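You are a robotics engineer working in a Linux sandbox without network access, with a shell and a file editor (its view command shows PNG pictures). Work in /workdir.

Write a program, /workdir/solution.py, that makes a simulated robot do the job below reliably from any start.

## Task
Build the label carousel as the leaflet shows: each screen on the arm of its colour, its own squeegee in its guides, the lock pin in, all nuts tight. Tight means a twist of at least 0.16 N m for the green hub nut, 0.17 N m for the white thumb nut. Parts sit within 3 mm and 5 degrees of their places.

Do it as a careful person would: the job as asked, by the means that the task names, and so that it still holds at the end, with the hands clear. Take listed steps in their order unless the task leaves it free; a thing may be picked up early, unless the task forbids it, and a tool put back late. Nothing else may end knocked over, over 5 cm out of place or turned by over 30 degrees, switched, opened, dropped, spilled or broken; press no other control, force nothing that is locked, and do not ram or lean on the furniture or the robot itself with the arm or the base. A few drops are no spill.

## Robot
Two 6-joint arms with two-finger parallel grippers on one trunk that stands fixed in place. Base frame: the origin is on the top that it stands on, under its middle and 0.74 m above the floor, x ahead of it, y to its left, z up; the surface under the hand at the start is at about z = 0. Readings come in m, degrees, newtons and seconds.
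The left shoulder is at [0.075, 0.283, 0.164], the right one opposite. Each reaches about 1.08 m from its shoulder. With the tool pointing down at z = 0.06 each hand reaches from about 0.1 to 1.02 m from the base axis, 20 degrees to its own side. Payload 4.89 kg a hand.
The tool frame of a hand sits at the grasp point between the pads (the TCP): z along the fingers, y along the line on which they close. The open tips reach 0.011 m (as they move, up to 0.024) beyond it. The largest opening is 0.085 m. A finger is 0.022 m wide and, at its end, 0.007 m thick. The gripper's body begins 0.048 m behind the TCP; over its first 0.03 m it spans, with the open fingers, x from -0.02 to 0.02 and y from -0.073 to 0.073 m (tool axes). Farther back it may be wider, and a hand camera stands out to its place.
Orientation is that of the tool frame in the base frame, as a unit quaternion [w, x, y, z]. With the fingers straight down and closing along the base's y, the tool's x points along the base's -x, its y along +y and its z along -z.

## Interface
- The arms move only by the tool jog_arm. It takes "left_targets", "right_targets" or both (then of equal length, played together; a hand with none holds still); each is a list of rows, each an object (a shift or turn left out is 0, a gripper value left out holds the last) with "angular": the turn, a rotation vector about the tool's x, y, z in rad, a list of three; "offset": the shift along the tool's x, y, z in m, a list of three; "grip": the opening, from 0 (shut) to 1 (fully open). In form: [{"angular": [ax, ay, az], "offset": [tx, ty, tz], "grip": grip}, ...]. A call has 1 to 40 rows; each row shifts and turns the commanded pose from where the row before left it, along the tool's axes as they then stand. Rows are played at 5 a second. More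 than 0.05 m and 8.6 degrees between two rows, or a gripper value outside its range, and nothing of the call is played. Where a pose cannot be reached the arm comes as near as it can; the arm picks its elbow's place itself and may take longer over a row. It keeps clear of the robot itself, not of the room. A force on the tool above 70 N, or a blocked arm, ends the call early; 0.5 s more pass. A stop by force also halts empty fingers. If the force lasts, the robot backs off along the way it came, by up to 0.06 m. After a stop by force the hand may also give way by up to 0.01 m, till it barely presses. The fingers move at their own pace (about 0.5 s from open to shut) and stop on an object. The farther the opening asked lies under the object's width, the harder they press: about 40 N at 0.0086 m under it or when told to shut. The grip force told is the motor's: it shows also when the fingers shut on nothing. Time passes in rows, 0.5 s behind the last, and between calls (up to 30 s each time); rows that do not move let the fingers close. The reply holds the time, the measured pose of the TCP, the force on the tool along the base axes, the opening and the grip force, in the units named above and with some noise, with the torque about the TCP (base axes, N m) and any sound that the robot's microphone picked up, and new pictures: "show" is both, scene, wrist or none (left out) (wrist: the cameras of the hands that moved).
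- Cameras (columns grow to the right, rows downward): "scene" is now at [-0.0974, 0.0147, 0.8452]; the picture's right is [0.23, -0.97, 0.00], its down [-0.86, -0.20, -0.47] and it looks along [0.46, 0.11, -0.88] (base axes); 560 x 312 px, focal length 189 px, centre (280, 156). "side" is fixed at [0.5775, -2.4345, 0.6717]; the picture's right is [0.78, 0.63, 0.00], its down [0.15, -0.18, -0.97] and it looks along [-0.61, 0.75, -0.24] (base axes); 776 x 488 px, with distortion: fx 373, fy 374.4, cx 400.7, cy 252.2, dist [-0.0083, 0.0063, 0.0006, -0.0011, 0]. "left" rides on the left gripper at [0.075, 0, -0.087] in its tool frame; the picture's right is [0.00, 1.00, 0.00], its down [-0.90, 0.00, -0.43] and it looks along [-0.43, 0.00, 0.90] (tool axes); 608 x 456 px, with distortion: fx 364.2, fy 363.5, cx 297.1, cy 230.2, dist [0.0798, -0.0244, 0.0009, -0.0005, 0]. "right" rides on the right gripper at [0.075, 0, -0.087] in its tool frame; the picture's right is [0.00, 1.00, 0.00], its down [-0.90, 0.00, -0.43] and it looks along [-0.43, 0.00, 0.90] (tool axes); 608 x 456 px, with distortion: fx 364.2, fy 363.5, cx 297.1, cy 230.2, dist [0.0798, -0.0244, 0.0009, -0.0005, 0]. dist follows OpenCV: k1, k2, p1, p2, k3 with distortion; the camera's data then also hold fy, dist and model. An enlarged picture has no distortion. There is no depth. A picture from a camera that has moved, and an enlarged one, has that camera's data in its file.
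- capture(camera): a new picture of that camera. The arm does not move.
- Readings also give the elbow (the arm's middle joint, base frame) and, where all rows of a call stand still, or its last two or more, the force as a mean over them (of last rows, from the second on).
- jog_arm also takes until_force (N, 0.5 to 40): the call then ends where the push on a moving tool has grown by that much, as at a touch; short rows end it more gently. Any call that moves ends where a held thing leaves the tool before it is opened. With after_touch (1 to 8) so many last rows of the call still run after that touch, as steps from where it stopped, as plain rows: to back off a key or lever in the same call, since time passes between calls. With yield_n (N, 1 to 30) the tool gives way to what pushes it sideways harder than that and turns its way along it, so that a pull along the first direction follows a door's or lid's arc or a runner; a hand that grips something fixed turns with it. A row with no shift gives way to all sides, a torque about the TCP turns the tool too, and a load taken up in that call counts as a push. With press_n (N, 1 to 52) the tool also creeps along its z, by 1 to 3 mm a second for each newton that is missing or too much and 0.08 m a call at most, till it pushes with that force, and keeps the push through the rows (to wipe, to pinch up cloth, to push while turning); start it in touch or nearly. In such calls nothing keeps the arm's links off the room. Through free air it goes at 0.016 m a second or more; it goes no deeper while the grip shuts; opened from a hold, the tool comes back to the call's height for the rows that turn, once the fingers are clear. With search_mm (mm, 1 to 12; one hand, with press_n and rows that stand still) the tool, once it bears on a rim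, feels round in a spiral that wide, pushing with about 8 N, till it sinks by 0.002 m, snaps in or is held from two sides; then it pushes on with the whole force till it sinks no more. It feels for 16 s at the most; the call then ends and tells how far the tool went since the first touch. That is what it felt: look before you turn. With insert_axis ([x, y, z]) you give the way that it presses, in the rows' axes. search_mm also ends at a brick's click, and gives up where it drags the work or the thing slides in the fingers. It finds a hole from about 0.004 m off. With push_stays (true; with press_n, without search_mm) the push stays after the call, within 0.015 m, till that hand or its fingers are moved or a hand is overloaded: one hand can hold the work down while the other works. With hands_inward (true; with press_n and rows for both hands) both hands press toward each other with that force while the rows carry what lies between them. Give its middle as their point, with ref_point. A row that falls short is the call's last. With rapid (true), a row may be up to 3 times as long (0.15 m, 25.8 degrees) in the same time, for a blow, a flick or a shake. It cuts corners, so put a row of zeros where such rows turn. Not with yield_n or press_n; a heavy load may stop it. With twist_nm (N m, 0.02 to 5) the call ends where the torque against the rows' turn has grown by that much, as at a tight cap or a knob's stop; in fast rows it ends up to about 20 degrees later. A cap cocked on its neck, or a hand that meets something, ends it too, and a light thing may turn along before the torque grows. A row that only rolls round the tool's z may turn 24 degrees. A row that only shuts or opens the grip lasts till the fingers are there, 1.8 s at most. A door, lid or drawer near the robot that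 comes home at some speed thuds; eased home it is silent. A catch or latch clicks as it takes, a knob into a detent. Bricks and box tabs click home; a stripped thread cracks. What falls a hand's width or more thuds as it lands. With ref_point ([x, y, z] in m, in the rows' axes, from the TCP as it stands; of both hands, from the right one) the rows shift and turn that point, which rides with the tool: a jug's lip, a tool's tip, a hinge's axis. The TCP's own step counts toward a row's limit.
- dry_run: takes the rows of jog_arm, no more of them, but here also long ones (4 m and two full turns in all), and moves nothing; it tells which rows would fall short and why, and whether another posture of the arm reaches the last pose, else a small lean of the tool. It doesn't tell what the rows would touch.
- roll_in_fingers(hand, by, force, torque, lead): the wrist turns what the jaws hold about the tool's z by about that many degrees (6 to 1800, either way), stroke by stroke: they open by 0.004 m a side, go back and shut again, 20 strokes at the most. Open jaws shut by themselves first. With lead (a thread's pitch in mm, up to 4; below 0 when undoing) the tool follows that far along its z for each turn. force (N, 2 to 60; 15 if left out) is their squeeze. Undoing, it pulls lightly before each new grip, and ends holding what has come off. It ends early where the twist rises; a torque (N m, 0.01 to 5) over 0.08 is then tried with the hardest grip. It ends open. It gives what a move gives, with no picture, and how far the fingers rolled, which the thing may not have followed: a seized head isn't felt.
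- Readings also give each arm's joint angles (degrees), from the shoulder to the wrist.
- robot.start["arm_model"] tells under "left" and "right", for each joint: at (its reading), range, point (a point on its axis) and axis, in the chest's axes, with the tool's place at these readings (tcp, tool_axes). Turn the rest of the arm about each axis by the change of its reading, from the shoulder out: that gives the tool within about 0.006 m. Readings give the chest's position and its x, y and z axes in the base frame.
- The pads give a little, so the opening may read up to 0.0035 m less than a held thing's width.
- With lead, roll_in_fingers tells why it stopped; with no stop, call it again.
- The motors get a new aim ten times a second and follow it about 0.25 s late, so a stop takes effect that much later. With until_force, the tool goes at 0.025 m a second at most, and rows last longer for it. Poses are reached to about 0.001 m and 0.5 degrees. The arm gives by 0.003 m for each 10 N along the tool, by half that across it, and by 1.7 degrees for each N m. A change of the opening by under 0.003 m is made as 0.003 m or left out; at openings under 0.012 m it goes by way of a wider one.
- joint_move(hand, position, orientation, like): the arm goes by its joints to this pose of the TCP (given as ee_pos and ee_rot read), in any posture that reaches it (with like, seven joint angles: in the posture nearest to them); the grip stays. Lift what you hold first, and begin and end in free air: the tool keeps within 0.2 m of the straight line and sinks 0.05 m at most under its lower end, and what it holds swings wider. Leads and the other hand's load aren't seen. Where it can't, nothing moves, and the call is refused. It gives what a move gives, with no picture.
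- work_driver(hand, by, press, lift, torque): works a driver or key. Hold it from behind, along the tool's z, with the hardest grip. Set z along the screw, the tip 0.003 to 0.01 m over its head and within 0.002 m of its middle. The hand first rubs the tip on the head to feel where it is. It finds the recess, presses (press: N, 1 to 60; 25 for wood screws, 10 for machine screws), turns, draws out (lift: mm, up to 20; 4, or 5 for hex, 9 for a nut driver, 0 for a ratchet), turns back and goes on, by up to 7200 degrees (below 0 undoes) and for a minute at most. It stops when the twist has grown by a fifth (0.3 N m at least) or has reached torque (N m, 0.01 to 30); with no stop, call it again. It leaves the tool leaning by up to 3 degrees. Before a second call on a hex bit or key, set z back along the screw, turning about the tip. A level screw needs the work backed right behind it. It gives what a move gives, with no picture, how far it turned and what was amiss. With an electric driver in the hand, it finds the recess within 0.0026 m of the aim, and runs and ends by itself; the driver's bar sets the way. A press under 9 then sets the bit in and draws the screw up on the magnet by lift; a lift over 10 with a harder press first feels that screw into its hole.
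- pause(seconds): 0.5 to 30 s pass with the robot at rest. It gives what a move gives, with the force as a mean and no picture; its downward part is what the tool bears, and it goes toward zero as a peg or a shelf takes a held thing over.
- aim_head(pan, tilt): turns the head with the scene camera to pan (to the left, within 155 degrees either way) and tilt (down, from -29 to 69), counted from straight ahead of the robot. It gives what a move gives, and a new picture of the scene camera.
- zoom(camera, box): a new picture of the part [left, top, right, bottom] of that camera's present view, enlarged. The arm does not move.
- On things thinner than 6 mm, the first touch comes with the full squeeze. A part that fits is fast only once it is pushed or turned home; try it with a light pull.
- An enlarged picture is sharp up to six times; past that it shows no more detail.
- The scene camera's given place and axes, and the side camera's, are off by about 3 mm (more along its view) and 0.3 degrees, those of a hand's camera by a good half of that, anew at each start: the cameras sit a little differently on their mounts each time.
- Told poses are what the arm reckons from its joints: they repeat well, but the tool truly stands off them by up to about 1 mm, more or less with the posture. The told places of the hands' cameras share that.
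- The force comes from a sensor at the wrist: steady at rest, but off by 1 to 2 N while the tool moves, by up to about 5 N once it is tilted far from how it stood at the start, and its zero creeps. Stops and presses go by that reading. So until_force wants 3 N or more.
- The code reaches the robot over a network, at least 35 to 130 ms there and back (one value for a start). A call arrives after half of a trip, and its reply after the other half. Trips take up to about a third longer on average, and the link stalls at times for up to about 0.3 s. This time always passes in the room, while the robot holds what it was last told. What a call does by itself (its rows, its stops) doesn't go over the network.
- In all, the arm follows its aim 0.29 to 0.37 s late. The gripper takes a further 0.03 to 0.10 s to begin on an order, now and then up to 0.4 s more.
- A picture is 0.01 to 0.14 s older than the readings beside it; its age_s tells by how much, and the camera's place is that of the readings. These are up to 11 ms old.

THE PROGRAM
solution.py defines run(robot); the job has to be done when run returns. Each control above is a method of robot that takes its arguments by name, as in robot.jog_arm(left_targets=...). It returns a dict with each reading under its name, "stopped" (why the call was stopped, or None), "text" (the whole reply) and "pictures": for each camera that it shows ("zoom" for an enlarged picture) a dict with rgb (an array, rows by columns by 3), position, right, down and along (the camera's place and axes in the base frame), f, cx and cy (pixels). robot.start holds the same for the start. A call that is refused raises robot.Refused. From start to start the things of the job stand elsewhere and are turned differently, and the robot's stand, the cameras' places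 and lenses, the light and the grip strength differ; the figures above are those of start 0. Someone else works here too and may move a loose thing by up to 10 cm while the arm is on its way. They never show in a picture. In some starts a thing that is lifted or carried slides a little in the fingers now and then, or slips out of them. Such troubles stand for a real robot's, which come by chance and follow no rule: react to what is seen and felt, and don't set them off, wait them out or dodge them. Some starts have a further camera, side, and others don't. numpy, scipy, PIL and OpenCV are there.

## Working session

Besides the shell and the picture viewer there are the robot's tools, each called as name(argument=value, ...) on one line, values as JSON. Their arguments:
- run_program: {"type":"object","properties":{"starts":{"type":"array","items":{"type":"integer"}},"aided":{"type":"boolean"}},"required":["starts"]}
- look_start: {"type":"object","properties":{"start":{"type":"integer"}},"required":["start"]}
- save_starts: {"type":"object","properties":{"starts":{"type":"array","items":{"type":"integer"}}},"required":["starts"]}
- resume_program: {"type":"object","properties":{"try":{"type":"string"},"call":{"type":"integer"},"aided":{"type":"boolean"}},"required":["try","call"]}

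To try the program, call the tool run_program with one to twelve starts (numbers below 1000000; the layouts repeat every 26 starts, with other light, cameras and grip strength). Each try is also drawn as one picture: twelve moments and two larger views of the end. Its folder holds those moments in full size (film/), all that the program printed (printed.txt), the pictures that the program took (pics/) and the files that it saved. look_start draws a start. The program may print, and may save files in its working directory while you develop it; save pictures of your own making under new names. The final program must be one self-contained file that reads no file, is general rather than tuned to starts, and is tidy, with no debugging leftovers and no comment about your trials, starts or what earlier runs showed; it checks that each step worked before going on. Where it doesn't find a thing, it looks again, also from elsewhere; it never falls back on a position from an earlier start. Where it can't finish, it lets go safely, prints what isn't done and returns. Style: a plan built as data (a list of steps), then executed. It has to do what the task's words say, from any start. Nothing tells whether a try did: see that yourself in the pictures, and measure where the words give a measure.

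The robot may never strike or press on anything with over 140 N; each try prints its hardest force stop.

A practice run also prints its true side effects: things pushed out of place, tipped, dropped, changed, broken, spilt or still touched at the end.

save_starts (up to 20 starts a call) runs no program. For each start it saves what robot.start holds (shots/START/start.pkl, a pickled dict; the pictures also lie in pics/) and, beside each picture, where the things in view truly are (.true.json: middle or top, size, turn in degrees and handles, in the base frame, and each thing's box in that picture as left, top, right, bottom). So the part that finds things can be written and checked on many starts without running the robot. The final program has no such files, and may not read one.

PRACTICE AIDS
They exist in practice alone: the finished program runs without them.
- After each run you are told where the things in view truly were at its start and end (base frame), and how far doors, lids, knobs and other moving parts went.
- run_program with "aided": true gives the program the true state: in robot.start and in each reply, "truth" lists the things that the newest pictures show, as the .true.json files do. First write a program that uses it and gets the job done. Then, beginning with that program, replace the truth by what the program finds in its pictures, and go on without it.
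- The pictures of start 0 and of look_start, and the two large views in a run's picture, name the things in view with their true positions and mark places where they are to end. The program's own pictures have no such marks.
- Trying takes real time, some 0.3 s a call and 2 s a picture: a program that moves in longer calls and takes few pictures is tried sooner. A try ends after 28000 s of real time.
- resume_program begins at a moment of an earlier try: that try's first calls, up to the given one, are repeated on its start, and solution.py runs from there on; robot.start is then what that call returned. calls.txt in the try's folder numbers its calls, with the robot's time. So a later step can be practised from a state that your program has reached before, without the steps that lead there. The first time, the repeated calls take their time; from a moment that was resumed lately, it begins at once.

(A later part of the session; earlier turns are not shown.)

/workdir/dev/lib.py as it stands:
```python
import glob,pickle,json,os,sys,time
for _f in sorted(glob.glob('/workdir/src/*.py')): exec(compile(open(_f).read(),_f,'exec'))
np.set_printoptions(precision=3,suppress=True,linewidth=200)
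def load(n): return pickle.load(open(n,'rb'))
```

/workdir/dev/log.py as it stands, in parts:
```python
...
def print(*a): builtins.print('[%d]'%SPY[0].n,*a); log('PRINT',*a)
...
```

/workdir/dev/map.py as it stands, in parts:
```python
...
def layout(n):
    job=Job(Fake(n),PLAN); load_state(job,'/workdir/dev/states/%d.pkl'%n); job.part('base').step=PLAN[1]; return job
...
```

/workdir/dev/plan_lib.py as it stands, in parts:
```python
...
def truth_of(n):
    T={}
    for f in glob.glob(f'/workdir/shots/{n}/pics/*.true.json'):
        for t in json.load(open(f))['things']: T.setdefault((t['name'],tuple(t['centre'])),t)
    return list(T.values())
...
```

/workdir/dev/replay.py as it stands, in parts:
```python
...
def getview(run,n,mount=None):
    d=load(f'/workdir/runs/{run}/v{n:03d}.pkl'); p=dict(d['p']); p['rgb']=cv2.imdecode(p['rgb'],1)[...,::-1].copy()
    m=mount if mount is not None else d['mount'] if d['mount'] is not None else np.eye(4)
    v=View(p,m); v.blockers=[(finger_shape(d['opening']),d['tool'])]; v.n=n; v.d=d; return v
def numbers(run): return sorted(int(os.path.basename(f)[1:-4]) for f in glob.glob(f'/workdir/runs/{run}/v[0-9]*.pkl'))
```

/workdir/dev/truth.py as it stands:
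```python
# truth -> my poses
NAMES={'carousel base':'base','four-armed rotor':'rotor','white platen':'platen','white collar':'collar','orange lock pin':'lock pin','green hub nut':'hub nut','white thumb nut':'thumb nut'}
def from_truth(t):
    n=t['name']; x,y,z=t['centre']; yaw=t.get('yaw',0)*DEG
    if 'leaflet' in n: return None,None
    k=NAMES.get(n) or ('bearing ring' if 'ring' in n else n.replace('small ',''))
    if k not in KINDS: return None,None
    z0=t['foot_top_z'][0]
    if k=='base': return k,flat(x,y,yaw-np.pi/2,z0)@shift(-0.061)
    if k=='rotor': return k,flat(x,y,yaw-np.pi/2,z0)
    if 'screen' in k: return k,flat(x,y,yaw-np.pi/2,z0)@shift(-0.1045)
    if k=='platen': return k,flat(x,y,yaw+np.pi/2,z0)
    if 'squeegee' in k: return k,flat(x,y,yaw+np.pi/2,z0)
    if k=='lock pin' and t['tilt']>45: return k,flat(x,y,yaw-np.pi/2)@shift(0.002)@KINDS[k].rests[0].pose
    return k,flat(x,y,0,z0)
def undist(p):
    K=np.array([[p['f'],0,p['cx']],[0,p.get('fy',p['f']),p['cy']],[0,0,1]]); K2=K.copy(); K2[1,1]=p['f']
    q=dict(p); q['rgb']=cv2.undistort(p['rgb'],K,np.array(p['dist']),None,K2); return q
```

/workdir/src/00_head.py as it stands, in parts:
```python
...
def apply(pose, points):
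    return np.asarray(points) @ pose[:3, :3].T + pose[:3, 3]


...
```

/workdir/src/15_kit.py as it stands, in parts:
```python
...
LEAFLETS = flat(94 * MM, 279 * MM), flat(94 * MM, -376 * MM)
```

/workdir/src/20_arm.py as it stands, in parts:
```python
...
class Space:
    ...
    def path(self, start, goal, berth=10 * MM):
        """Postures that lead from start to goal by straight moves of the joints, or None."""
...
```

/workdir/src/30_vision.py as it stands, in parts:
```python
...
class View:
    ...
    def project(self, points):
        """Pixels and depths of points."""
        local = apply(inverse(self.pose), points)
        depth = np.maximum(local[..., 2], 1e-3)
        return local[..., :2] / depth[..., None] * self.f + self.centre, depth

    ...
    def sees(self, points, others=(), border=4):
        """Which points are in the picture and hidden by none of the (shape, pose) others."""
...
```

```bash
cd /workdir && cat src/60_ways.py src/65_carry.py
```

```text
# ---------------------------------------------------------------- choosing how to take and set down a part

ABOVE = 0.07  # the hand comes straight down on a part from this height, and leaves the same way
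GAP = 4 * MM  # between an opened finger and the part

# The tool's pose in the part's frame, the width, the dislike, and whether the hand comes along its fingers.
Grasp = namedtuple("Grasp", "tool width cost slant", defaults=(0.0, False))
Way = namedtuple("Way", "cost arm part grasp start goal")  # start and goal are poses of the part


def turns(symmetry):
    """The turns about z that leave a thing looking the same."""
    count = symmetry or 24
    return [turn("z", 2 * np.pi * k / count) for k in range(count)]


def grasps(shape, rest):
    """The ways to put the pads on a resting part.  They close level, and the hand may lean across that."""
    for grip in rest.grips:
        width = grip.width * MM
        headings = [grip.heading, grip.heading + 180] if rest.symmetry == 1 else [grip.heading]
        for heading, lean in itertools.product(headings, sorted({*grip.leans, *(-lean for lean in grip.leans)})):
            side = 11 * MM if lean >= 0 else -11 * MM  # the lower corner of the tips
            corner = flat(grip.x * MM, grip.y * MM, heading * DEG, grip.floor * MM) @ shift(side * (1 - abs(lean) / 45))
            tool = (inverse(rest.pose) @ corner @ POINTING_DOWN @ turn("y", lean * DEG)
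                    @ shift(side, 0, -tip_reach(width)))
            balls = hand_balls(width + 2 * GAP)
            if (shape.distance(apply(tool, balls[:, :3])) > balls[:, 3] + balls[:, 4]).all():
                yield Grasp(tool, width, grip.cost)


def alike(pose, rest):
    """The poses in which a resting part looks as it does in the given one."""
    return [pose @ inverse(rest.pose) @ spin @ rest.pose for spin in turns(rest.symmetry)]


def backed(tool, distance, slant):
    """The tool drawn back from a pose: straight up or, at a slant, along its fingers."""
    return tool @ shift(z=-distance) if slant else raised(tool, distance)


def cheapest(ways):
    return min(ways, key=lambda way: way.cost, default=None)


class Planner(Scene):
    """Chooses the arm and the grasp for a part, and a place to lay it down in between."""

    def costs(self, arm, tools, opening, obstacles, slant):
        """How awkward it is to come down to each tool pose; infinite where the hand cannot."""
        costs = np.full(len(tools), np.inf)
        tops = backed(tools, ABOVE, slant)
        free = self.space(arm, obstacles + [(TABLE, np.eye(4))], opening).clear_lines(tools, tops, 4)
        if free.any():
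            postures, space = arm.chain.solve(tools[free]), self.space(arm, [], opening)
            room = np.minimum(space.clearance(postures), space.clearance(arm.chain.solve(tops[free])))
            margin = arm.chain.margin(postures)
            lean = np.arccos(np.clip(-tools[free, 2, 2], -1, 1))
            costs[free] = (np.clip(1 - room / 0.03, 0, 1) ** 2 + 0.5 * np.clip(1 - margin / (25 * DEG), 0, 1) ** 2
                           + (lean / (50 * DEG)) ** 2 + 0.03 * postures[:, 5] ** 2)
        return costs

    def table(self, arm, options, poses, obstacles, slant=False):
        """Costs for each grasp (rows) of a part at each pose (columns)."""
        costs = np.full((len(options), len(poses)), np.inf)
        for width in {grasp.width for grasp in options}:
            rows = [row for row, grasp in enumerate(options) if grasp.width == width]
            tools = np.array([pose @ options[row].tool for row in rows for pose in poses])
            costs[rows] = self.costs(arm, tools, width + 2 * GAP, obstacles, slant).reshape(len(rows), -1)
        return costs

    def usable(self, options, poses, obstacles, slant=False):
        """Each arm and grasp that works at one of the poses, with its cost and the best of those poses."""
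        return [(costs.min() + grasp.cost, arm, grasp._replace(slant=slant), poses[costs.argmin()])
                for arm in self.arms for grasp, costs in zip(options, self.table(arm, options, poses, obstacles, slant))
                if np.isfinite(costs.min())]

    def takings(self, part, obstacles):
        """The ways to take a part from where it lies among obstacles; the plainest kind that there is."""
        options, poses = list(grasps(part.shape, part.rest)), alike(part.pose, part.rest)
        lifted = load_balls(part.shape, part.pose)[:, :3] + np.arange(0.03, ABOVE + 0.01, 0.01)[:, None, None] * UP
        rises = distances(obstacles, lifted).min() > MM
        usual = [grasp for grasp in options if grasp.cost < SPARE]
        leaning = [grasp for grasp in options if (part.pose @ grasp.tool)[2, 2] > -0.9]
        return (rises and (self.usable(usual, poses, obstacles) or self.usable(options, poses, obstacles))
                or self.usable(leaning, poses, obstacles, slant=True))

    def onward(self, begun, poses, obstacles):
        """The costs (rows) of going on with each usable arm and grasp to each pose (columns)."""
        costs = np.full((len(begun), len(poses)), np.inf)
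        for arm in self.arms:
            rows = [row for row, entry in enumerate(begun) if entry[1] is arm]
            costs[rows] = self.table(arm, [begun[row][2] for row in rows], poses, obstacles)
        return costs + np.array([entry[0] for entry in begun]).reshape(-1, 1)

    def direct(self, part, goals, suits):
        """The best way to take a part and bring it to one of the goals, with a grasp that suits."""
        begun = [entry for entry in self.takings(part, self.things(part)) if suits(entry[2])]
        return cheapest(Way(costs.min() + 0.2 * self.parked(arm), arm, part, grasp, start, goals[costs.argmin()])
                        for (_, arm, grasp, start), costs in zip(begun, self.onward(begun, goals, self.things(part)))
                        if np.isfinite(costs.min()))

    def spots(self, shape, rest, obstacles):
        """Places on the mat, the roomiest first, each with the poses in which a part lies free there."""
        heights = np.array([[0, 0, 0], [0, 0, 0.03], [0, 0, 0.06]])[:, None]
        obstacles, points = obstacles + self.surroundings(), self.bench(0.04, MAT)
        room = np.minimum(distances(obstacles, points + heights).min(0), shape.radius + 0.05)
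        centred = shift(*-apply(rest.pose, shape.middle) * [1, 1, 0]) @ rest.pose
        outline = load_balls(shape, centred)[:, :3]
        for x, y, _ in points[np.argsort(0.1 * norm(points[:, :2] - [0.35, 0.05]) - room)]:
            frames = [flat(x, y) @ spin for spin in turns(0 if rest.symmetry else 1)[::2]]
            poses = [frame @ centred for frame in frames
                     if distances(obstacles, apply(frame, outline) + heights).min() > 15 * MM]
            if poses:
                yield poses

    def detour(self, part, goals, suits, ghosts):
        """The best way to lay a part down clear of the ghosts, where it can be taken to one of the goals."""
        now, ways = self.things(part), []
        begun = sorted(self.takings(part, now), key=lambda entry: entry[0])[:12]
        options = [grasp for grasp in grasps(part.shape, part.rest) if suits(grasp)]
        ending = self.usable(options, goals, now)
        for count, poses in enumerate(self.spots(part.shape, part.rest, now + ghosts) if begun and ending else []):
            spun = [same for pose in poses for same in alike(pose, part.rest)[::1 if part.rest.symmetry else 2]]
            onward = self.onward(ending, spun, now + ghosts).min(0).reshape(len(poses), -1).min(1)
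            costs = self.onward(begun, spun, now) + np.repeat(onward, len(spun) // len(poses))
            row, column = np.unravel_index(costs.argmin(), costs.shape)
            if np.isfinite(costs[row, column]):
                ways.append(Way(costs[row, column], begun[row][1], part, *begun[row][2:], spun[column]))
            if len(ways) >= 5 or count >= 60:
                break
        return cheapest(ways)


# ---------------------------------------------------------------- taking parts up and laying them down

# How far a part may be from where it is thought to be, along and about x, y and z.
IN_HAND = np.array([2 * MM, 0.3 * MM, 1 * MM, 0.4 * DEG, 2 * DEG, 1 * DEG])
SLID = np.array([6 * MM, 0.5 * MM, 6 * MM, 1 * DEG, 10 * DEG, 5 * DEG])


class Carrier(Planner):
    """Moves parts about the bench."""

    def outlook(self, arm, pose, part, focus):
        """A pose near the given one from which the camera sees much of a part, most of all round the focus."""
        back = -unit(pose[:3, 0] * [1, 1, 0])
        poses = [shift(*along * back + across * pose[:3, 1] + up * UP) @ pose for along, across, up in (
            (0, 0, 0), (0.04, 0, 0.01), (0.08, 0, 0.02), (0.12, 0, 0.03), (0.04, 0.07, 0.02), (0.04, -0.07, 0.02),
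            (-0.04, 0, 0.03), (0, 0.11, 0.03), (0, -0.11, 0.03))]
        free = self.space(arm, self.things()).clear_lines(pose, poses, 6)
        merits = []
        for other in poses:
            view = arm.foresee(other)
            rows = part.shape.edges(apply(inverse(part.pose), view.eye))
            points = apply(part.pose, rows[:, :3])
            near = rows[:, 6] / (1 + (norm(points - focus) / 0.04) ** 2)
            merits.append(near @ view.sees(points, self.things(part)) / (1 + norm(other[:3, 3] - pose[:3, 3]) / 0.25))
        return poses[int(np.argmax(np.where(free, merits, -1)))]

    def remeasure(self, arm, part):
        """Look closely at a loose part; tell how far it is from where it was thought to be."""
        view, others, before = arm.look(part.outline), self.things(part), part.outline
        found = best_fit([view], part.shape, part.pose, others=others)
        if not convincing(view, part.shape, found, others):
            self.forget(part, "is not where it was")
        part.pose = found.pose
        return norm(part.outline - before).max()

    def take(self, way):
        arm, part, grasp = way.arm, way.part, way.grasp
        part.pose = way.start
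        self.spread(arm, grasp.width + 2 * GAP)
        above = backed(part.pose @ grasp.tool, ABOVE, grasp.slant)
        self.travel(arm, self.outlook(arm, above, part, apply(part.pose @ grasp.tool, 15 * MM * UP)))
        if self.remeasure(arm, part) > 8 * MM:
            raise Trouble(f"the {part.name} has moved")
        tool = part.pose @ grasp.tool
        arm.reach(line(arm.pose, above) + line(above, backed(tool, 30 * MM, grasp.slant)))
        if arm.feel(tool, 5 * MM, 6):
            arm.glide(above)
            self.parts = [other for other in self.parts if other is part or other.step
                          or other.name == "base" or norm(other.middle - part.middle) > 0.2 or other.pose[2, 3] > 3 * MM]
            self.forget(part, "is not free to be taken")
        arm.settle(tool)
        arm.grip(grasp.width - 10 * MM)
        arm.load, arm.load_pose, arm.width = part, inverse(arm.pose) @ part.pose, grasp.width
        self.check_hold(arm)
        arm.glide(backed(arm.pose, ABOVE, grasp.slant), 15 * MM)
        self.check_hold(arm)

    def check_hold(self, arm):
        """Make sure that the fingers stand as wide as the load is."""
        if not -4 * MM < arm.opening - arm.width < 2 * MM:
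            part, arm.load = arm.load, None
            if arm.opening > arm.width:
                arm.grip(arm.opening + 2 * GAP)
            self.forget(part, "is not in the fingers")

    def measure_load(self, arm, view):
        """Correct where the load is thought to be in the hand."""
        part, pads = arm.load, arm.pose @ shift(z=15 * MM)
        found = fit([view], part.shape, arm.pose @ arm.load_pose, 2.5 * MM, IN_HAND, pads)
        if found.score < 0.85:
            slid = best_fit([view], part.shape, arm.pose @ arm.load_pose, SLID, pads)
            found = slid if slid.score > found.score + 0.08 else found
        self.note("held", found, arm, view)
        if found.score < 0.5:
            raise Trouble(f"the {part.name} has slid too far in the fingers")
        arm.load_pose = inverse(arm.pose) @ found.pose
        view.blockers.append((part.shape, found.pose))

    def let_go(self, arm):
        arm.load.pose = arm.pose @ arm.load_pose
        arm.load = None
        arm.grip(arm.width + 2 * GAP)
        arm.glide(raised(arm.pose, ABOVE), 20 * MM)

    def lay_down(self, arm, goal):
        """Set the load on the bench."""
        part, tool = arm.load, goal @ inverse(arm.load_pose)
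        self.travel(arm, raised(tool, 30 * MM))
        part.pose = goal
        self.check_hold(arm)
        arm.feel(raised(tool, -3 * MM), 3 * MM, 5)
        self.let_go(arm)
        part.pose = goal
        self.remeasure(arm, part)

    def set_aside(self, part, goals, suits, ghosts):
        """Move a part to where it can be taken to its goal, and stays clear of the ghosts."""
        way = self.detour(part, goals, suits, ghosts)
        if way is None:
            self.forget(part, "cannot be reached")
        self.note("way", way)
        self.take(way)
        self.lay_down(way.arm, way.goal)

    def empty_hands(self, ghosts):
        """Lay down whatever is held, on a free spot."""
        for arm in self.arms:
            if arm.load:
                self.check_hold(arm)
                part, held = arm.load, [(0, arm, Grasp(inverse(arm.load_pose), arm.width), None)]
                for poses in self.spots(part.shape, part.rest, self.things() + ghosts):
                    spun = [same for pose in poses for same in alike(pose, part.rest)]
                    costs = self.onward(held, spun, self.things() + ghosts)[0]
                    if np.isfinite(costs.min()):
                        self.lay_down(arm, spun[costs.argmin()])
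                        break
                else:
                    raise Trouble(f"there is no place to lay the {part.name} down")
```

```bash
cd /workdir && cat src/70_job.py src/90_plan.py; cat dev/log.py dev/t6.py dev/all6.sh dev/ed.py dev/replay.py dev/r1.py dev/r2.py dev/lg.sh
```

```text
# ---------------------------------------------------------------- putting parts on the carousel

HOVER = 12 * MM  # a part waits this far above the first thing that it can touch
TRIES = 6
SEATED = np.array([3 * MM, 3 * MM, 0.5 * MM, 0.4 * DEG, 0.4 * DEG, 4 * DEG])
PLACED = np.array([3 * MM, 3 * MM, 4 * MM, 2 * DEG, 2 * DEG, 5 * DEG])


def level(pose):
    return flat(pose[0, 3], pose[1, 3], yaw_of(pose), pose[2, 3])


def usual_grasp(grasp):
    return grasp.cost < SPARE


def upright_grasp(grasp):
    return usual_grasp(grasp) and grasp.tool[2, 2] < -0.999


class Job(Carrier):
    """The skills that the plan's steps name."""

    def __init__(self, robot, plan):
        super().__init__(robot, Counter(step.part for step in plan if step.part))
        self.plan = [step for step in plan if step.host]

    def part(self, name):
        return next(part for part in self.parts if part.name == name)

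    def target(self, step):
        """Where a step's part belongs, by what is known of the part that it goes on."""
        host = next((part for part in self.parts if part.name == step.host and part.step), self.part("base"))
        pose = level(host.pose) @ inverse(host.step.seat) @ step.seat
        return flat(pose[0, 3], pose[1, 3], yaw_of(pose), step.seat[2, 3])

    def goals(self, step):
        """The poses in which a step's part may be let go."""
        return [raised(self.target(step), step.short) @ spin for spin in turns(KINDS[step.part].symmetry)]

    def remaining(self):
        return [step for step in self.plan if not any(step is part.step for part in self.parts)]

    def ghosts(self):
        """The parts that are still to be mounted, where they will be."""
        if not any(part.name == "base" and part.step for part in self.parts):
            return []
        return [(KINDS[step.part].shape, self.target(step)) for step in self.remaining()]

    def suits(self, step):
        return upright_grasp if step.thread else usual_grasp

    # ---- what all mounting has in common

    def loose(self):
        return [part for part in self.parts if not part.step]

    def move_away(self, part, shunned=()):
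        """Lay a loose part down where it is in nobody's way and can be taken for its own step."""
        step = next(step for step in self.remaining() if step.part == part.name)
        self.set_aside(part, self.goals(step), self.suits(step), self.ghosts() + list(shunned))

    def uncover(self, part):
        """Where a loose part cannot be taken for its neighbours, move one of those away."""
        near = [other for other in self.loose() if other is not part and self.takings(other, self.things(other))
                ] if not self.takings(part, self.things(part)) else []
        for other in sorted(near, key=lambda other: distances([(other.shape, other.pose)], part.middle))[:4]:
            if self.takings(part, self.things(part, other)):
                return self.move_away(other)

    def make_room(self, step):
        """Move away the loose parts that could no longer be taken after a step."""
        ghost = [(KINDS[step.part].shape, self.target(step))]
        for part in self.loose():
            if part.name != step.part and distances(ghost, part.middle) < 0.2:
                staying = self.things(*self.loose())
                if not self.takings(part, staying + ghost) and self.takings(part, staying):
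                    self.uncover(part)
                    self.move_away(part)

    def fetch(self, step):
        """Take a step's part with a grasp that will also do for mounting it; tell the way."""
        self.search()
        self.make_room(step)
        goals, suits = self.goals(step), self.suits(step)
        for _ in range(2):
            parts = [part for part in self.loose() if part.name == step.part]
            way = cheapest(filter(None, (self.direct(part, goals, suits) for part in parts)))
            if way:
                self.note("way", way)
                self.take(way)
                return way
            part = max(parts, key=lambda part: bool(self.takings(part, self.things(part))))
            self.uncover(part)
            self.move_away(part)
        raise Trouble(f"the {step.part} cannot be brought to its place")

    def move_carousel(self, motion):
        for part in self.parts:
            if part.step:
                part.pose = motion @ part.pose

    def line_up(self, way, step):
        """Hover over the seat, measure the host and the load, and tell the tool's pose when the part is home."""
        arm, part, host = way.arm, way.part, self.part(step.host)
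        spin = inverse(raised(self.target(step), step.short)) @ way.goal
        hover = raised(self.target(step) @ spin @ inverse(arm.load_pose), step.entry + HOVER)
        seat = apply(way.goal, part.shape.middle * [0.4, 1, 0])
        outlook, views = self.outlook(arm, hover, host, seat), []
        self.travel(arm, outlook)
        self.check_hold(arm)
        if apart(outlook, hover) > MM:
            views.append(arm.look(around(seat, 0.06)))
            views[0].blockers.append((part.shape, arm.pose @ arm.load_pose))
            arm.glide(hover)
            self.check_hold(arm)
        views.append(arm.look(np.vstack([around(seat, 0.03), apply(arm.pose @ arm.load_pose, part.shape.corners)])))
        self.measure_load(arm, views[-1])
        found = best_fit(views, host.shape, host.pose, SEATED, shift(*seat), self.things(host))
        self.note("host", found, host, views)
        if found.score < 0.5:
            raise Trouble(f"the {host.name} is not where it was")
        self.move_carousel(level(found.pose) @ inverse(raised(level(host.pose), found.pose[2, 3] - host.pose[2, 3])))
        host.pose = found.pose
        home = self.target(step) @ spin @ inverse(arm.load_pose)
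        arm.settle(raised(home, step.entry + 3 * MM))
        return home

    def lower(self, arm, home, aim, enough):
        """Lower the load toward a height over home; where it catches higher than enough, let it find its way."""
        for coaxing in ({"yield_n": 2}, {"search_mm": 3}, {"yield_n": 2}, None):
            arm.feel(raised(arm.pose, home[2, 3] + aim - arm.pose[2, 3]), 3 * MM, 5)
            self.note("lower", arm, home)
            self.check_hold(arm)
            if arm.pose[2, 3] - home[2, 3] < enough:
                return
            if coaxing:
                arm.press(8, 3, **coaxing)
        arm.glide(raised(arm.pose, ABOVE), 10 * MM)
        raise Trouble(f"the {arm.load.name} does not go down")

    def push_home(self, part, step):
        """Press a part into its seat with the tips of the shut fingers."""
        tips = Grasp(shift(z=part.shape.high[2] + tip_reach(0)) @ POINTING_DOWN, 0)
        seated = raised(level(part.pose), step.seat[2, 3] - part.pose[2, 3])
        choices = self.usable([tips], [seated @ spin for spin in turns(0)], self.things(part))
        if not choices:
            raise Trouble(f"the {part.name} cannot be reached")
        _, arm, _, pose = min(choices, key=lambda choice: choice[0] + 0.5 * self.parked(choice[1]))
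        tool = pose @ tips.tool
        self.spread(arm, 0)
        self.travel(arm, raised(tool, 18 * MM))
        arm.feel(tool, 3 * MM, 5)
        for force in (15, 30, 40, 50):
            arm.press(force, 6)
            self.note("lower", arm, tool)
            if arm.pose[2, 3] - tool[2, 3] < 0.6 * MM and force > 15:
                break
        part.pose = raised(seated, arm.pose[2, 3] - tool[2, 3])
        arm.glide(raised(tool, ABOVE))
        arm.grip(40 * MM)
        return arm

    def run_down(self, arm, stud, pitch, travel):
        """Turn the held nut so far down its stud, in long strokes of the wrist; the fingers end open."""
        rolls = np.arange(-165, 166, 10) * DEG
        postures = np.c_[np.tile(arm.joints[:5], (len(rolls), 1)), rolls]
        blocked = self.space(arm, [], arm.width + 2 * GAP).clearance(postures) <= 0
        first = max(rolls[blocked & (rolls < arm.joints[5])] + 10 * DEG, default=rolls[0])
        last = min(rolls[blocked & (rolls > arm.joints[5])] - 10 * DEG, default=rolls[-1])
        height = arm.pose[2, 3]
        while True:
            angle = np.clip(last - arm.joints[5], 0, travel / pitch * 2 * np.pi)
            stopped = arm.spin(angle, pitch, twist_nm=0.12)
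            self.note("spin", angle / DEG, stopped, arm.moment, arm.force)
            travel, height = (length - pitch * angle / (2 * np.pi) for length in (travel, height))
            arm.grip(arm.width + 2 * GAP)
            done = stopped or travel < 0.1 * pitch
            arm.spin(((first + last) / 2 if done else first) - arm.joints[5])
            arm.glide(flat(*stud, yaw_of(arm.pose) + np.pi, height) @ POINTING_DOWN)
            if done:
                return
            arm.grip(arm.width - 6 * MM)

    def confirm(self, arm, part, step):
        """Look at a part that has been let go, and count it as mounted if it is in its place."""
        target, others = self.target(step), self.things(part)
        pose = raised(part.pose, target[2, 3] - part.pose[2, 3])
        view = arm.look(part.outline)
        found = best_fit([view], part.shape, pose, PLACED, others=others)
        self.note("placed", found, part, view, target)
        part.pose, part.step = found.pose, step

    # ---- the skills

    def get_ready(self, step):
        """Find the way about the room, and check both cameras."""
        if self.room is None:
            self.find_room()
        for arm in self.arms:
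            if arm.mount is None:
                self.calibrate(arm)

    def site(self, step):
        self.search()
        self.part("base").step = step

    def slide_on(self, step):
        way = self.fetch(step)
        home = self.line_up(way, step)
        self.lower(way.arm, home, step.short or -2 * MM, step.short + 1.8 * MM)
        self.let_go(way.arm)
        self.confirm(way.arm, way.part, step)

    def lock(self, step):
        """Put the pin through the rotor, draw the rotor round by it until it is over the tube, and press it in."""
        way = self.fetch(step)
        arm, rotor, base = way.arm, self.part("rotor"), self.part("base")
        home = self.line_up(way, step)
        self.lower(arm, home, 12 * MM, 14 * MM)
        swing = level(rotor.pose) @ turn("z", yaw_of(base.pose) - yaw_of(rotor.pose)) @ inverse(level(rotor.pose))
        arm.glide(shift(*(swing @ home - home)[:3, 3]) @ arm.pose, MM)
        rotor.pose = swing @ rotor.pose
        self.lower(arm, home, step.short, 8.3 * MM)
        self.let_go(arm)
        way.part.pose = raised(self.target(step), step.short)
        self.confirm(self.push_home(way.part, step), way.part, step)

    def screw_on(self, step):
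        way = self.fetch(step)
        arm, nut, (pitch, torque) = way.arm, way.part, step.thread
        home = self.line_up(way, step)
        self.lower(arm, home, step.entry - 7 * MM, step.entry - 2 * MM)
        arm.load = None
        nut.pose = self.target(step)
        self.run_down(arm, nut.pose[:2, 3], pitch, arm.pose[2, 3] - home[2, 3] - 1.2 * MM)
        for _ in range(4):
            if arm.roll(720, lead=pitch / MM, torque=torque)["stopped"]:
                break
        arm.glide(raised(arm.pose, ABOVE), 20 * MM)
        self.confirm(arm, nut, step)

    def attempt(self, step):
        """Carry out a step, beginning anew with empty hands where it goes wrong."""
        for _ in range(TRIES):
            try:
                self.empty_hands(self.ghosts())
                step.skill(self, step)
                return True
            except Trouble as trouble:
                print(f"{step.skill.__name__} {step.part or ''}: {trouble}")
        return False

    def note(self, *a):
        pass


# ---------------------------------------------------------------- the plan

# The skill, the part, the part that it goes on, its seat in the base's frame, how far above the seat
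# it first meets something, how far above the seat it is let go, and a nut's pitch and twist.
Step = namedtuple("Step", "skill part host seat entry short thread", defaults=(None, None, np.eye(4), 0.0, 0.0, None))


def on_arm(colour, x, z):
    return turn("z", COLOURS.index(colour) * np.pi / 2) @ shift(x * MM, 0, z * MM)


PLAN = [
    Step(Job.get_ready),
    Step(Job.site, "base"),
    Step(Job.slide_on, "bearing ring", "base", shift(z=46 * MM), 48.5 * MM),
    Step(Job.slide_on, "platen", "base", shift(128 * MM, 0, 46 * MM), 10 * MM),
    Step(Job.slide_on, "rotor", "base", shift(z=54 * MM), 40.5 * MM),
    Step(Job.slide_on, "collar", "rotor", shift(z=74 * MM), 20.5 * MM),
    Step(Job.lock, "lock pin", "rotor", shift(LOCK * MM, LOCK * MM, 62 * MM), 19 * MM, 6 * MM),
    Step(Job.screw_on, "hub nut", "rotor", shift(z=82 * MM), 12.5 * MM, thread=(1.25 * MM, 0.24)),
    *(Step(Job.slide_on, f"{colour} screen", "rotor", on_arm(colour, 0, 62), 26 * MM) for colour in COLOURS),
    *(Step(Job.screw_on, "thumb nut", f"{colour} screen", on_arm(colour, 60, 78), 10 * MM, thread=(MM, 0.25))
      for colour in COLOURS),
    *(Step(Job.slide_on, f"{colour} squeegee", f"{colour} screen", on_arm(colour, 160.5, 63), 27 * MM, 2 * MM)
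      for colour in COLOURS),
]


def run(robot):
    job = Job(robot, PLAN)
    for step in PLAN:
        job.attempt(step)
import pickle,time,traceback,builtins
np.set_printoptions(precision=2,suppress=True,linewidth=220)
def P(p): return '(%.1f %.1f %.1f yaw %.1f lean %.1f)'%(*(p[:3,3]*1000),yaw_of(p)/DEG,min(lean_of(p),np.pi-lean_of(p))/DEG)
def six(p): return untwist(p)*[1e3,1e3,1e3,57.3,57.3,57.3]
class Spy:
    """counts calls, keeps truth"""
    def __init__(s,robot): s._r=robot; s.start=robot.start; s.n=0; s.truth={}; s.Refused=robot.Refused; s.last=None; s.t=0
    def __getattr__(s,name):
        f=getattr(s._r,name)
        def g(**k):
            r=f(**k); s.n+=1; s.last=r; s.t=r.get('t',s.t)
            for t in r.get('truth',[]) or []:
                if 'centre' in t: s.truth[t['name']]=t
            if name!='zoom':
                x=' | '.join(l for l in r['text'].splitlines() if not l.startswith(('left_','right_','chest','t:','head','Played','played','left joints allow','right joints allow')))
                if r.get('stopped') and 'as much as was asked' in r['stopped']: x='touch'
                if x: log('     >',name,{a:b for a,b in k.items() if 'targets' not in a and 'axis' not in a},x[:400])
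            return r
        return g
SPY=[None]; LOOKS=[0]
def log(*a):
    with open('log.txt','a') as f: builtins.print('[%d t%.0f c%.0f]'%(SPY[0].n,SPY[0].t,time.process_time()),*a,file=f)
def print(*a): builtins.print('[%d]'%SPY[0].n,*a); log('PRINT',*a)
_look=Arm.look
def look(self,points=None):
    v=_look(self,points); v.n=SPY[0].n
    p=dict(SPY[0].last['pictures']['zoom']); p['rgb']=cv2.imencode('.jpg',p['rgb'][...,::-1],[1,97,cv2.IMWRITE_JPEG_SAMPLING_FACTOR,cv2.IMWRITE_JPEG_SAMPLING_FACTOR_444])[1]
    pickle.dump(dict(p=p,mount=self.mount,tool=self.pose,opening=self.opening,side=self.side,truth=SPY[0].last.get('truth'),load=self.load and (self.load.name,self.load_pose)),open('v%03d.pkl'%v.n,'wb'))
    return v
Arm.look=look
def overlay(name,view,shape,pose,others=()):
    im=np.ascontiguousarray(view.rgb[...,::-1]); m=match_edges(view,shape,pose,MM,others)
    if m:
        for Q,w in zip(view.project(m.points)[0],inliers(m,max(0.8*MM,2*m.pixel))):
            cv2.circle(im,tuple(int(round(c*16)) for c in Q),16,(0,255,0) if w>0.4 else (0,0,255),-1,cv2.LINE_AA,4)
    cv2.imwrite('o%03d_%s.jpg'%(view.n,name.replace(' ','_')),im)
def note(self,what,*a):
    if what=='way':
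        w=a[0]; log('WAY',w.part.name,w.arm.side,'cost %.2f'%w.cost,'pick',P(w.start@w.grasp.tool),'place',P(w.goal@w.grasp.tool))
    elif what=='held':
        f,arm,v=a; c=arm.pose@shift(z=0.015); log('  held score %.2f n %.0f'%(f.score,f.count),'change in tool',six(inverse(c)@f.pose@inverse(arm.pose@arm.load_pose)@c),'opening %.1f'%(arm.opening*1e3)); overlay('held',v,arm.load.shape,f.pose)
    elif what=='host':
        f,host,vs=a; log('  host',host.name,'score %.2f n %.0f'%(f.score,f.count),P(f.pose),'change',six(inverse(host.pose)@f.pose),len(vs),'views')
        for v in vs: overlay('host',v,host.shape,f.pose,self.things(host))
    elif what=='lower':
        arm,home=a; log('  lower off',(arm.pose[:3,3]-home[:3,3])*1e3,'F',arm.force,'M',arm.moment,'open %.1f'%(arm.opening*1e3))
    elif what=='placed':
        f,part,v,tg=a; log('  placed',part.name,'score %.2f n %.0f'%(f.score,f.count),P(f.pose),'target',P(tg)); overlay('placed',v,part.shape,f.pose,self.things(part))
    elif what=='home': pickle.dump((a[0],[(x.load and self.parts.index(x.load),x.load_pose,x.width) for x in self.arms]),open('home.pkl','wb')); save_state(self,'home')
    else: log(what,*a)
Job.note=note
_conv=convincing
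def convincing(view,shape,found,others=()):
    ok=_conv(view,shape,found,others); name=[k for k in KINDS if KINDS[k].shape is shape][0]
    log('  check',name,P(found.pose),'score %.2f n %.0f col %.2f'%(found.score,found.count,colour_error(view,shape,found.pose,others)),'OK' if ok else 'no')
    overlay(name,view,shape,found.pose,others); return ok
_cal=calibrate
def calibrate(views,shape,pose,g):
    m,f=_cal(views,shape,pose,g); log('mount',six(m),'rack',P(f.pose),'score %.2f'%f.score,len(views)); return m,f
def save_state(job,tag):
    pickle.dump(dict(room=job.room,parts=[(p.name,p.pose,p.rest and [r is p.rest for r in KINDS[p.name].rests].index(True),p.step and [s is p.step for s in PLAN].index(True)) for p in job.parts],mounts=[a.mount for a in job.arms]),open('state_%s.pkl'%tag,'wb')); log('STATE',tag)
def load_state(job,f):
    s=pickle.load(open(f,'rb')); job.room=s['room']
    job.parts=[Part(n,p,None if r is None else KINDS[n].rests[r],None if k is None else PLAN[k]) for n,p,r,k in s['parts']]
    for a,m in zip(job.arms,s['mounts']): a.mount=m
def resumed(robot,start,state=None,call=0):
    """job from a resumed moment"""
    s0=pickle.load(open('/workdir/shots/%d/start.pkl'%(start%26),'rb')); s=dict(robot.start)
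    s['arm_model']=s0['arm_model']; s['pictures']=s0['pictures']; s.setdefault('chest position',s0['chest position'])
    robot=SPY[0]=Spy(robot); robot.start=s; robot.n=call
    if 'left_ee_pos' not in s: s.update({k:v for k,v in robot.pause(seconds=0.5).items() if k!='pictures'})
    job=Job(robot,PLAN)
    if state: load_state(job,'/workdir/runs/'+state)
    return robot,job
def show(arm,what=''): log(what,P(arm.pose),'open %.1f'%(arm.opening*1e3),'F',arm.force,'M',np.round(arm.moment,3).tolist(),'q6 %.0f'%(arm.joints[5]/DEG))
def steps(job,first,last=99):
    try:
        for i,step in enumerate(PLAN):
            if first<=i<=last:
                save_state(job,i)
                if not job.attempt(step): print('FAILED',i,step.part); break
        save_state(job,'end')
    except Exception: print(traceback.format_exc())
def holding(job,run):
    home,loads=pickle.load(open('/workdir/runs/%s/home.pkl'%run,'rb'))
    for a,(k,p,w) in zip(job.arms,loads):
        if k is not None: a.load,a.load_pose,a.width=job.parts[k],p,w; return a,home
# offline dry planning over saved survey states (layout numbers): simulates the whole plan without a robot
exec(open('/workdir/dev/map.py').read().split("if __name__=='__main__':\n    ims")[0])
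def short(n): return ''.join(x[:3] for x in n.split()).replace('thunut','tn').replace('squ','Q').replace('scr','S')
def dry(job,first=2):
    out=[]
    def fake_aside(part,goals,suits,ghosts):
        w=job.detour(part,goals,suits,ghosts)
        if w is None: raise Trouble(part.name+' cannot be reached')
        out.append('<%s %s%.1f%s>'%(short(part.name),w.arm.side[0],w.cost,'/' if w.grasp.slant else '')); part.pose=w.goal
    job.set_aside=fake_aside; job.take=lambda w:None; job.search=lambda:None
    if hasattr(job,'drag'):
        def fake_drag(goal): out.append('DRAG'+str(six(inverse(job.part('base').pose)@goal).round()[[0,1,5]])); job.part('base').pose=goal
        job.drag=fake_drag
        try: job.site(PLAN[1])
        except Trouble as t: out.append('FAIL site %s'%t); return out
    for step in PLAN[first:]:
        if not any(p.name==step.part for p in job.loose()): continue
        try: w=job.fetch(step)
        except Trouble as t: out.append('FAIL %s: %s'%(step.part,t)); break
        if w.cost>1.2: out.append('%s:%s%.1f'%(short(step.part),w.arm.side[0],w.cost))
        w.part.pose=job.target(step); w.part.step=step
        for a in job.arms: a.joints=PARKING[a.side]+(0.3 if a is w.arm else 0)
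    return out
def culprit(job,arm,tool,opening,obst):
    q=arm.chain.solve(tool)
    if not np.isfinite(q).all(): return 'noIK'
    if arm.chain.margin(q)[0]<0: return 'range'
    out=[]
    for sh,po in job.surroundings()+obst+[(TABLE,np.eye(4))]:
        sp=job.space(arm,[],opening); sp.obstacles=Space(arm.chain,sp.hand,[(sh,po)],sp.other_arm).obstacles; sp.other_arm=(sp.other_arm[0]+5,sp.other_arm[1])
        c=sp._clearance(q,0)[0]; sp.obstacles=[]
        if c<=0 and c<sp._clearance(q,0)[0]: out.append('%s%.0f'%(([short(k) for k in KINDS if KINDS[k].shape is sh]+[k[:4] for k in ('WALLS','LEAFLET','TABLE') if globals()[k] is sh]+['ROBO']*(sh in ROBOT_FRAME)+['fix'])[0],c*1e3))
    sp=job.space(arm,[],opening); sp.obstacles=[]; c=sp._clearance(q,0)[0]
    if c<=0: out.append('arms%.0f'%(c*1e3))
    return '+'.join(out) or 'ok'
def why(job,part,poses=None):
    for arm in job.arms:
        r=Counter(culprit(job,arm,p@g.tool,g.width+2*GAP,job.things(part))+'/'+culprit(job,arm,raised(p@g.tool,ABOVE),g.width+2*GAP,job.things(part)) for g in grasps(part.shape,part.rest) for p in (poses or alike(part.pose,part.rest))[::3 if not part.rest.symmetry else 1])
        print('  ',arm.side,dict(sorted(r.items(),key=lambda kv:len(kv[0]))[:24]))
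if __name__=='__main__':
  for n in map(int,sys.argv[1:]):
    job=layout(n); t=time.time()
    print(n,' '.join(dry(job)),'%.0fs'%(time.time()-t),flush=True)
#!/bin/bash
# dry-plan layouts on two cores -> /tmp/all6.txt
cd /workdir; L=${@:-$(seq 0 25)}; echo $L | tr ' ' '\n' | OMP_NUM_THREADS=1 OPENBLAS_NUM_THREADS=1 xargs -P2 -n1 timeout 400 python dev/t6.py > /tmp/all6.txt 2>&1; sort -n /tmp/all6.txt
def sub(p,old,new):
    p='/workdir/'+p; s=open(p).read(); assert s.count(old)==1,(p,old[:70],s.count(old)); open(p,'w').write(s.replace(old,new))
def between(p,a,b,new):
    p='/workdir/'+p; s=open(p).read(); assert s.count(a)==1,(p,a,s.count(a)); i=s.index(a); j=len(s) if b is None else s.index(b,i); open(p,'w').write(s[:i]+new+s[j:])
exec(open('/workdir/dev/plan_lib.py').read())
_l=open('/workdir/dev/log.py').read()
exec(_l.split('class Spy')[0]); exec('def load_state'+_l.split('def load_state')[1].split('def resumed')[0]); exec('def overlay'+_l.split('def overlay')[1].split('def note')[0].replace("'o%03d","'/tmp/o%03d"))
def getview(run,n,mount=None):
    d=load(f'/workdir/runs/{run}/v{n:03d}.pkl'); p=dict(d['p']); p['rgb']=cv2.imdecode(p['rgb'],1)[...,::-1].copy()
    m=mount if mount is not None else d['mount'] if d['mount'] is not None else np.eye(4)
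    v=View(p,m); v.blockers=[(finger_shape(d['opening']),d['tool'])]; v.n=n; v.d=d; return v
def numbers(run): return sorted(int(os.path.basename(f)[1:-4]) for f in glob.glob(f'/workdir/runs/{run}/v[0-9]*.pkl'))
def run(robot):
    robot=SPY[0]=Spy(robot)
    steps(Job(robot,PLAN),0)
def run(robot):
    robot=SPY[0]=Spy(robot)
    job=Job(robot,PLAN)
    try:
        job.get_ready(None); job.search()
    except Exception: print(traceback.format_exc())
    save_state(job,0)
#!/bin/bash
# lg.sh run [from] [to]: compact log
grep -v "check.*no$\|joints allow a turn about the tool's z of: \[[-0-9., ]*\]$\|touch$\|mount \[" /workdir/runs/$1*/log.txt | awk -v a=${2:-0} -v b=${3:-99999} '{n=substr($1,2)+0; if(n>=a&&n<=b) print}' | cut -c1-${W:-210}
```

```bash
cd /workdir && cat dev/map.py dev/plan_lib.py; ls shots/18 shots/18/pics; python - <<'E'
import json,glob
for n in (0,1,6,11,18,22):
    seen={}
    for f in glob.glob(f'shots/{n}/pics/*.true.json'):
        d=json.load(open(f))
        for t in (d if isinstance(d,list) else d.get('things',d)):
            seen[t['name']]=t
    print(n,[ (k,{a:b for a,b in v.items() if a not in('name','box')}) for k,v in seen.items() if 'leaf' in k or 'sheet' in k or 'card' in k])
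print(seen.keys())
E
```

```text
exec(open('/workdir/dev/replay.py').read())
def layout(n):
    job=Job(Fake(n),PLAN); load_state(job,'/workdir/dev/states/%d.pkl'%n); job.part('base').step=PLAN[1]; return job
COL=dict(white=(255,255,255),metal=(170,170,170),slate=(110,100,100),black=(20,20,20),yellow=(0,220,240),red=(30,30,220),blue=(220,100,30),green=(40,190,40),orange=(0,120,255),wood=(120,180,215),brass=(30,170,200),dark=(0,0,0))
def draw(job,S=0.62,ghosts=True):
    im=np.full((int(850*S),int(900*S),3),(70,85,70),np.uint8); o=job.room[:2,3]
    def px(p): return np.c_[(o[1]+0.65-p[:,1])*1e3*S,(o[0]+0.28-p[:,0])*1e3*S].astype(np.int32)
    def put(shape,pose,default,fill=True):
        for s in shape.solids:
            if s.half[2]==0 and not s.colour: continue
            p=np.vstack([rim(s,s.centre[2]+k*s.half[2],0.003)[0] for k in (-1,1)]); h=cv2.convexHull(px(apply(pose,p)))
            cv2.fillConvexPoly(im,h,COL.get(s.colour,default)) if fill else cv2.polylines(im,[h],True,default,1)
    for sh,po in job.surroundings(): put(sh,po,(150,110,150),False)
    for sh,po in job.fixtures(): put(sh,po,(150,110,150))
    for p in job.parts: put(p.shape,p.pose,(140,140,140))
    if ghosts:
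        for sh,po in job.ghosts():
            if sh.radius>0.06: put(Shape(sh.solids[:2]),po,(255,200,120),False)
    return im
if __name__=='__main__':
    ims=[]
    for n in map(int,sys.argv[1:]): im=draw(layout(n)); cv2.putText(im,str(n),(8,28),0,0.9,(255,255,255),2); ims.append(im)
    while len(ims)%3: ims.append(ims[0]*0)
    cv2.imwrite('/tmp/m.png',np.vstack([np.hstack(ims[i:i+3]) for i in range(0,len(ims),3)]))
exec(open('/workdir/dev/lib.py').read()); exec(open('/workdir/dev/truth.py').read())
OFF={'red':-51,'black':-17,'yellow':17,'blue':51}
def truth_of(n):
    T={}
    for f in glob.glob(f'/workdir/shots/{n}/pics/*.true.json'):
        for t in json.load(open(f))['things']: T.setdefault((t['name'],tuple(t['centre'])),t)
    return list(T.values())
def room_of(T):
    r=np.mean([np.array(t['centre'][:2])-[OFF[t['name'].split()[1]]/1000,0] for t in T if 'squeegee' in t['name']],0); return flat(*r)
class Fake:
    def __init__(s,n): s.start=load(f'/workdir/shots/{n}/start.pkl')
shots/18:
pics
start.pkl

shots/18/pics:
000_left.json
000_left.png
000_left.true.json
000_right.json
000_right.png
000_right.true.json
000_scene.json
000_scene.png
000_scene.true.json
000_side.json
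000_side.png
000_side.true.json
0 [('carousel leaflet', {'centre': [0.692, 0.26, 0.133], 'size': [0.42, 0.193, 0.265], 'yaw': -90.0, 'tilt': 0, 'foot_top_z': [0.0, 0.265]})]
1 [('carousel leaflet', {'centre': [0.64, 0.225, 0.133], 'size': [0.42, 0.193, 0.265], 'yaw': -91.0, 'tilt': 0, 'foot_top_z': [0.0, 0.265]})]
6 []
11 []
18 []
22 []
dict_keys(['carousel base', 'white platen', 'brass bearing ring', 'four-armed rotor', 'yellow screen', 'small yellow squeegee', 'red screen', 'small red squeegee', 'blue screen', 'small blue squeegee', 'black screen', 'small black squeegee', 'orange lock pin', 'green hub nut', 'white thumb nut'])
```

```bash
cd /workdir && python - <<'E'
exec(open('/workdir/dev/map.py').read().split("if __name__=='__main__':\n    ims")[0])
for n in range(26):
    T=truth_of(n); job=layout(n); o=job.room[:2,3]
    print(n,(o*1000).round(),[((np.array(t['centre'][:2])-o)*1000).round().tolist()+[t['yaw'],t['size']] for t in T if 'leaflet' in t['name']])
E
python dev/map.py 18 11 6
```

```text
0 [500. -19.] [[192.0, 279.0, -90.0, [0.42, 0.193, 0.265]]]
1 [450. -69.] [[190.0, 294.0, -91.0, [0.42, 0.193, 0.265]]]
2 [498. 181.] []
3 [500. -19.] []
4 [499. -20.] [[181.0, 283.0, -90.0, [0.42, 0.193, 0.265]]]
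5 [500. -19.] []
6 [500. -69.] []
7 [500.  82.] []
8 [500. 181.] []
9 [500. -69.] []
10 [500. 181.] []
11 [499.  81.] []
12 [498. -20.] [[196.0, 263.0, -90.0, [0.42, 0.193, 0.265]]]
13 [450. -69.] []
14 [450. -69.] [[191.0, 287.0, -89.0, [0.42, 0.193, 0.265]]]
15 [500.  81.] []
16 [500.  31.] [[192.0, 279.0, -90.0, [0.42, 0.193, 0.265]]]
17 [451. 131.] []
18 [500. 280.] []
19 [500. 281.] []
20 [500.  80.] []
21 [501. 181.] []
22 [499. -19.] []
23 [500. -19.] []
24 [501.  32.] []
25 [500. 281.] []
```

View /tmp/m.png

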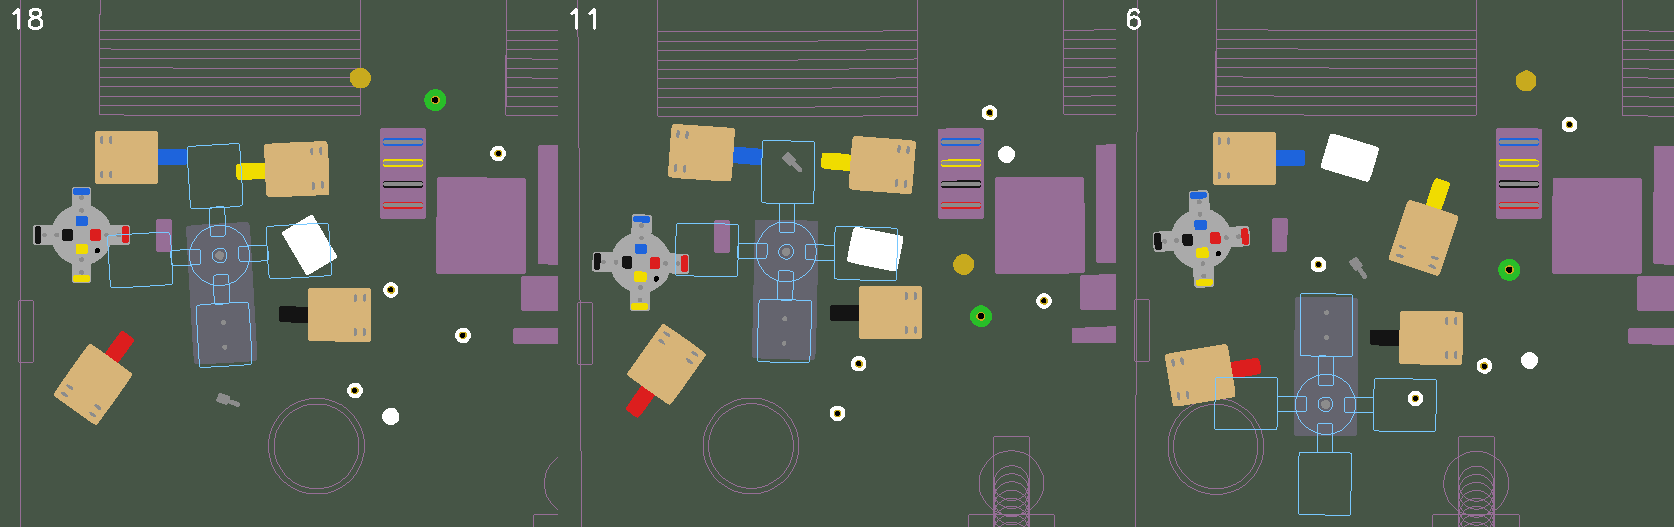

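```bash
cd /workdir && ls runs; cat > /tmp/leaf.py <<'E'
exec(open('/workdir/dev/map.py').read().split("if __name__=='__main__':\n    ims")[0])
runs=[os.path.basename(r) for r in sorted(glob.glob('/workdir/runs/01[068]_*'))]
ims=[]
for run in runs:
    n=int(run.split('start')[1])%26
    job=layout(n)
    if n not in (18,1,6,11,22,25,13,8,19): continue
    best=[]
    for k in numbers(run):
        try: v=getview(run,k)
        except Exception as e: continue
        if v.f>420: continue
        P0=job.room@LEAFLETS[0]
        side=apply(P0,np.linspace([0,-0.21,0],[0.152,-0.21,0.265],20))
        best.append((v.sees(side).sum(),k))
    if not best: print(run,'none'); continue
    k=max(best)[1]; v=getview(run,k); im=np.ascontiguousarray(v.rgb[...,::-1])
    for at in LEAFLETS:
        P0=job.room@at
        c=[[0,-0.21,0],[0.152,-0.21,0.265],[0.152,0.21,0.265],[0,0.21,0],[0,-0.21,0]]
        pts=apply(P0,np.vstack([np.linspace(a,b,40) for a,b in zip(c,c[1:])]))
        for q,s in zip(v.project(pts)[0],v.sees(pts)):
            if s: cv2.circle(im,tuple(int(x) for x in q),1,(255,0,255),-1)
    cv2.putText(im,'%d %s %d'%(n,run,k),(5,20),0,0.6,(0,255,255),2); ims.append(cv2.resize(im,(608,456)))
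while len(ims)%3: ims.append(ims[0]*0)
cv2.imwrite('/tmp/m.png',np.vstack([np.hstack(ims[i:i+3]) for i in range(0,len(ims),3)]))
E
python /tmp/leaf.py
```

```text
003_start1
004_start0
005_start0
006_start0
007_start0
008_start0
009_start0
010_start1
010_start13
010_start14
010_start17
010_start18
010_start19
010_start2
010_start4
010_start6
010_start8
011_start0
012_start0
013_start0
014_start0
015_start0
016_start29
016_start31
016_start33
016_start35
016_start36
016_start37
016_start38
016_start41
016_start42
017_start0
018_start46
018_start47
018_start48
018_start49
018_start50
018_start51
010_start1 none
010_start13 none
010_start18 none
010_start19 none
010_start6 none
010_start8 none
```

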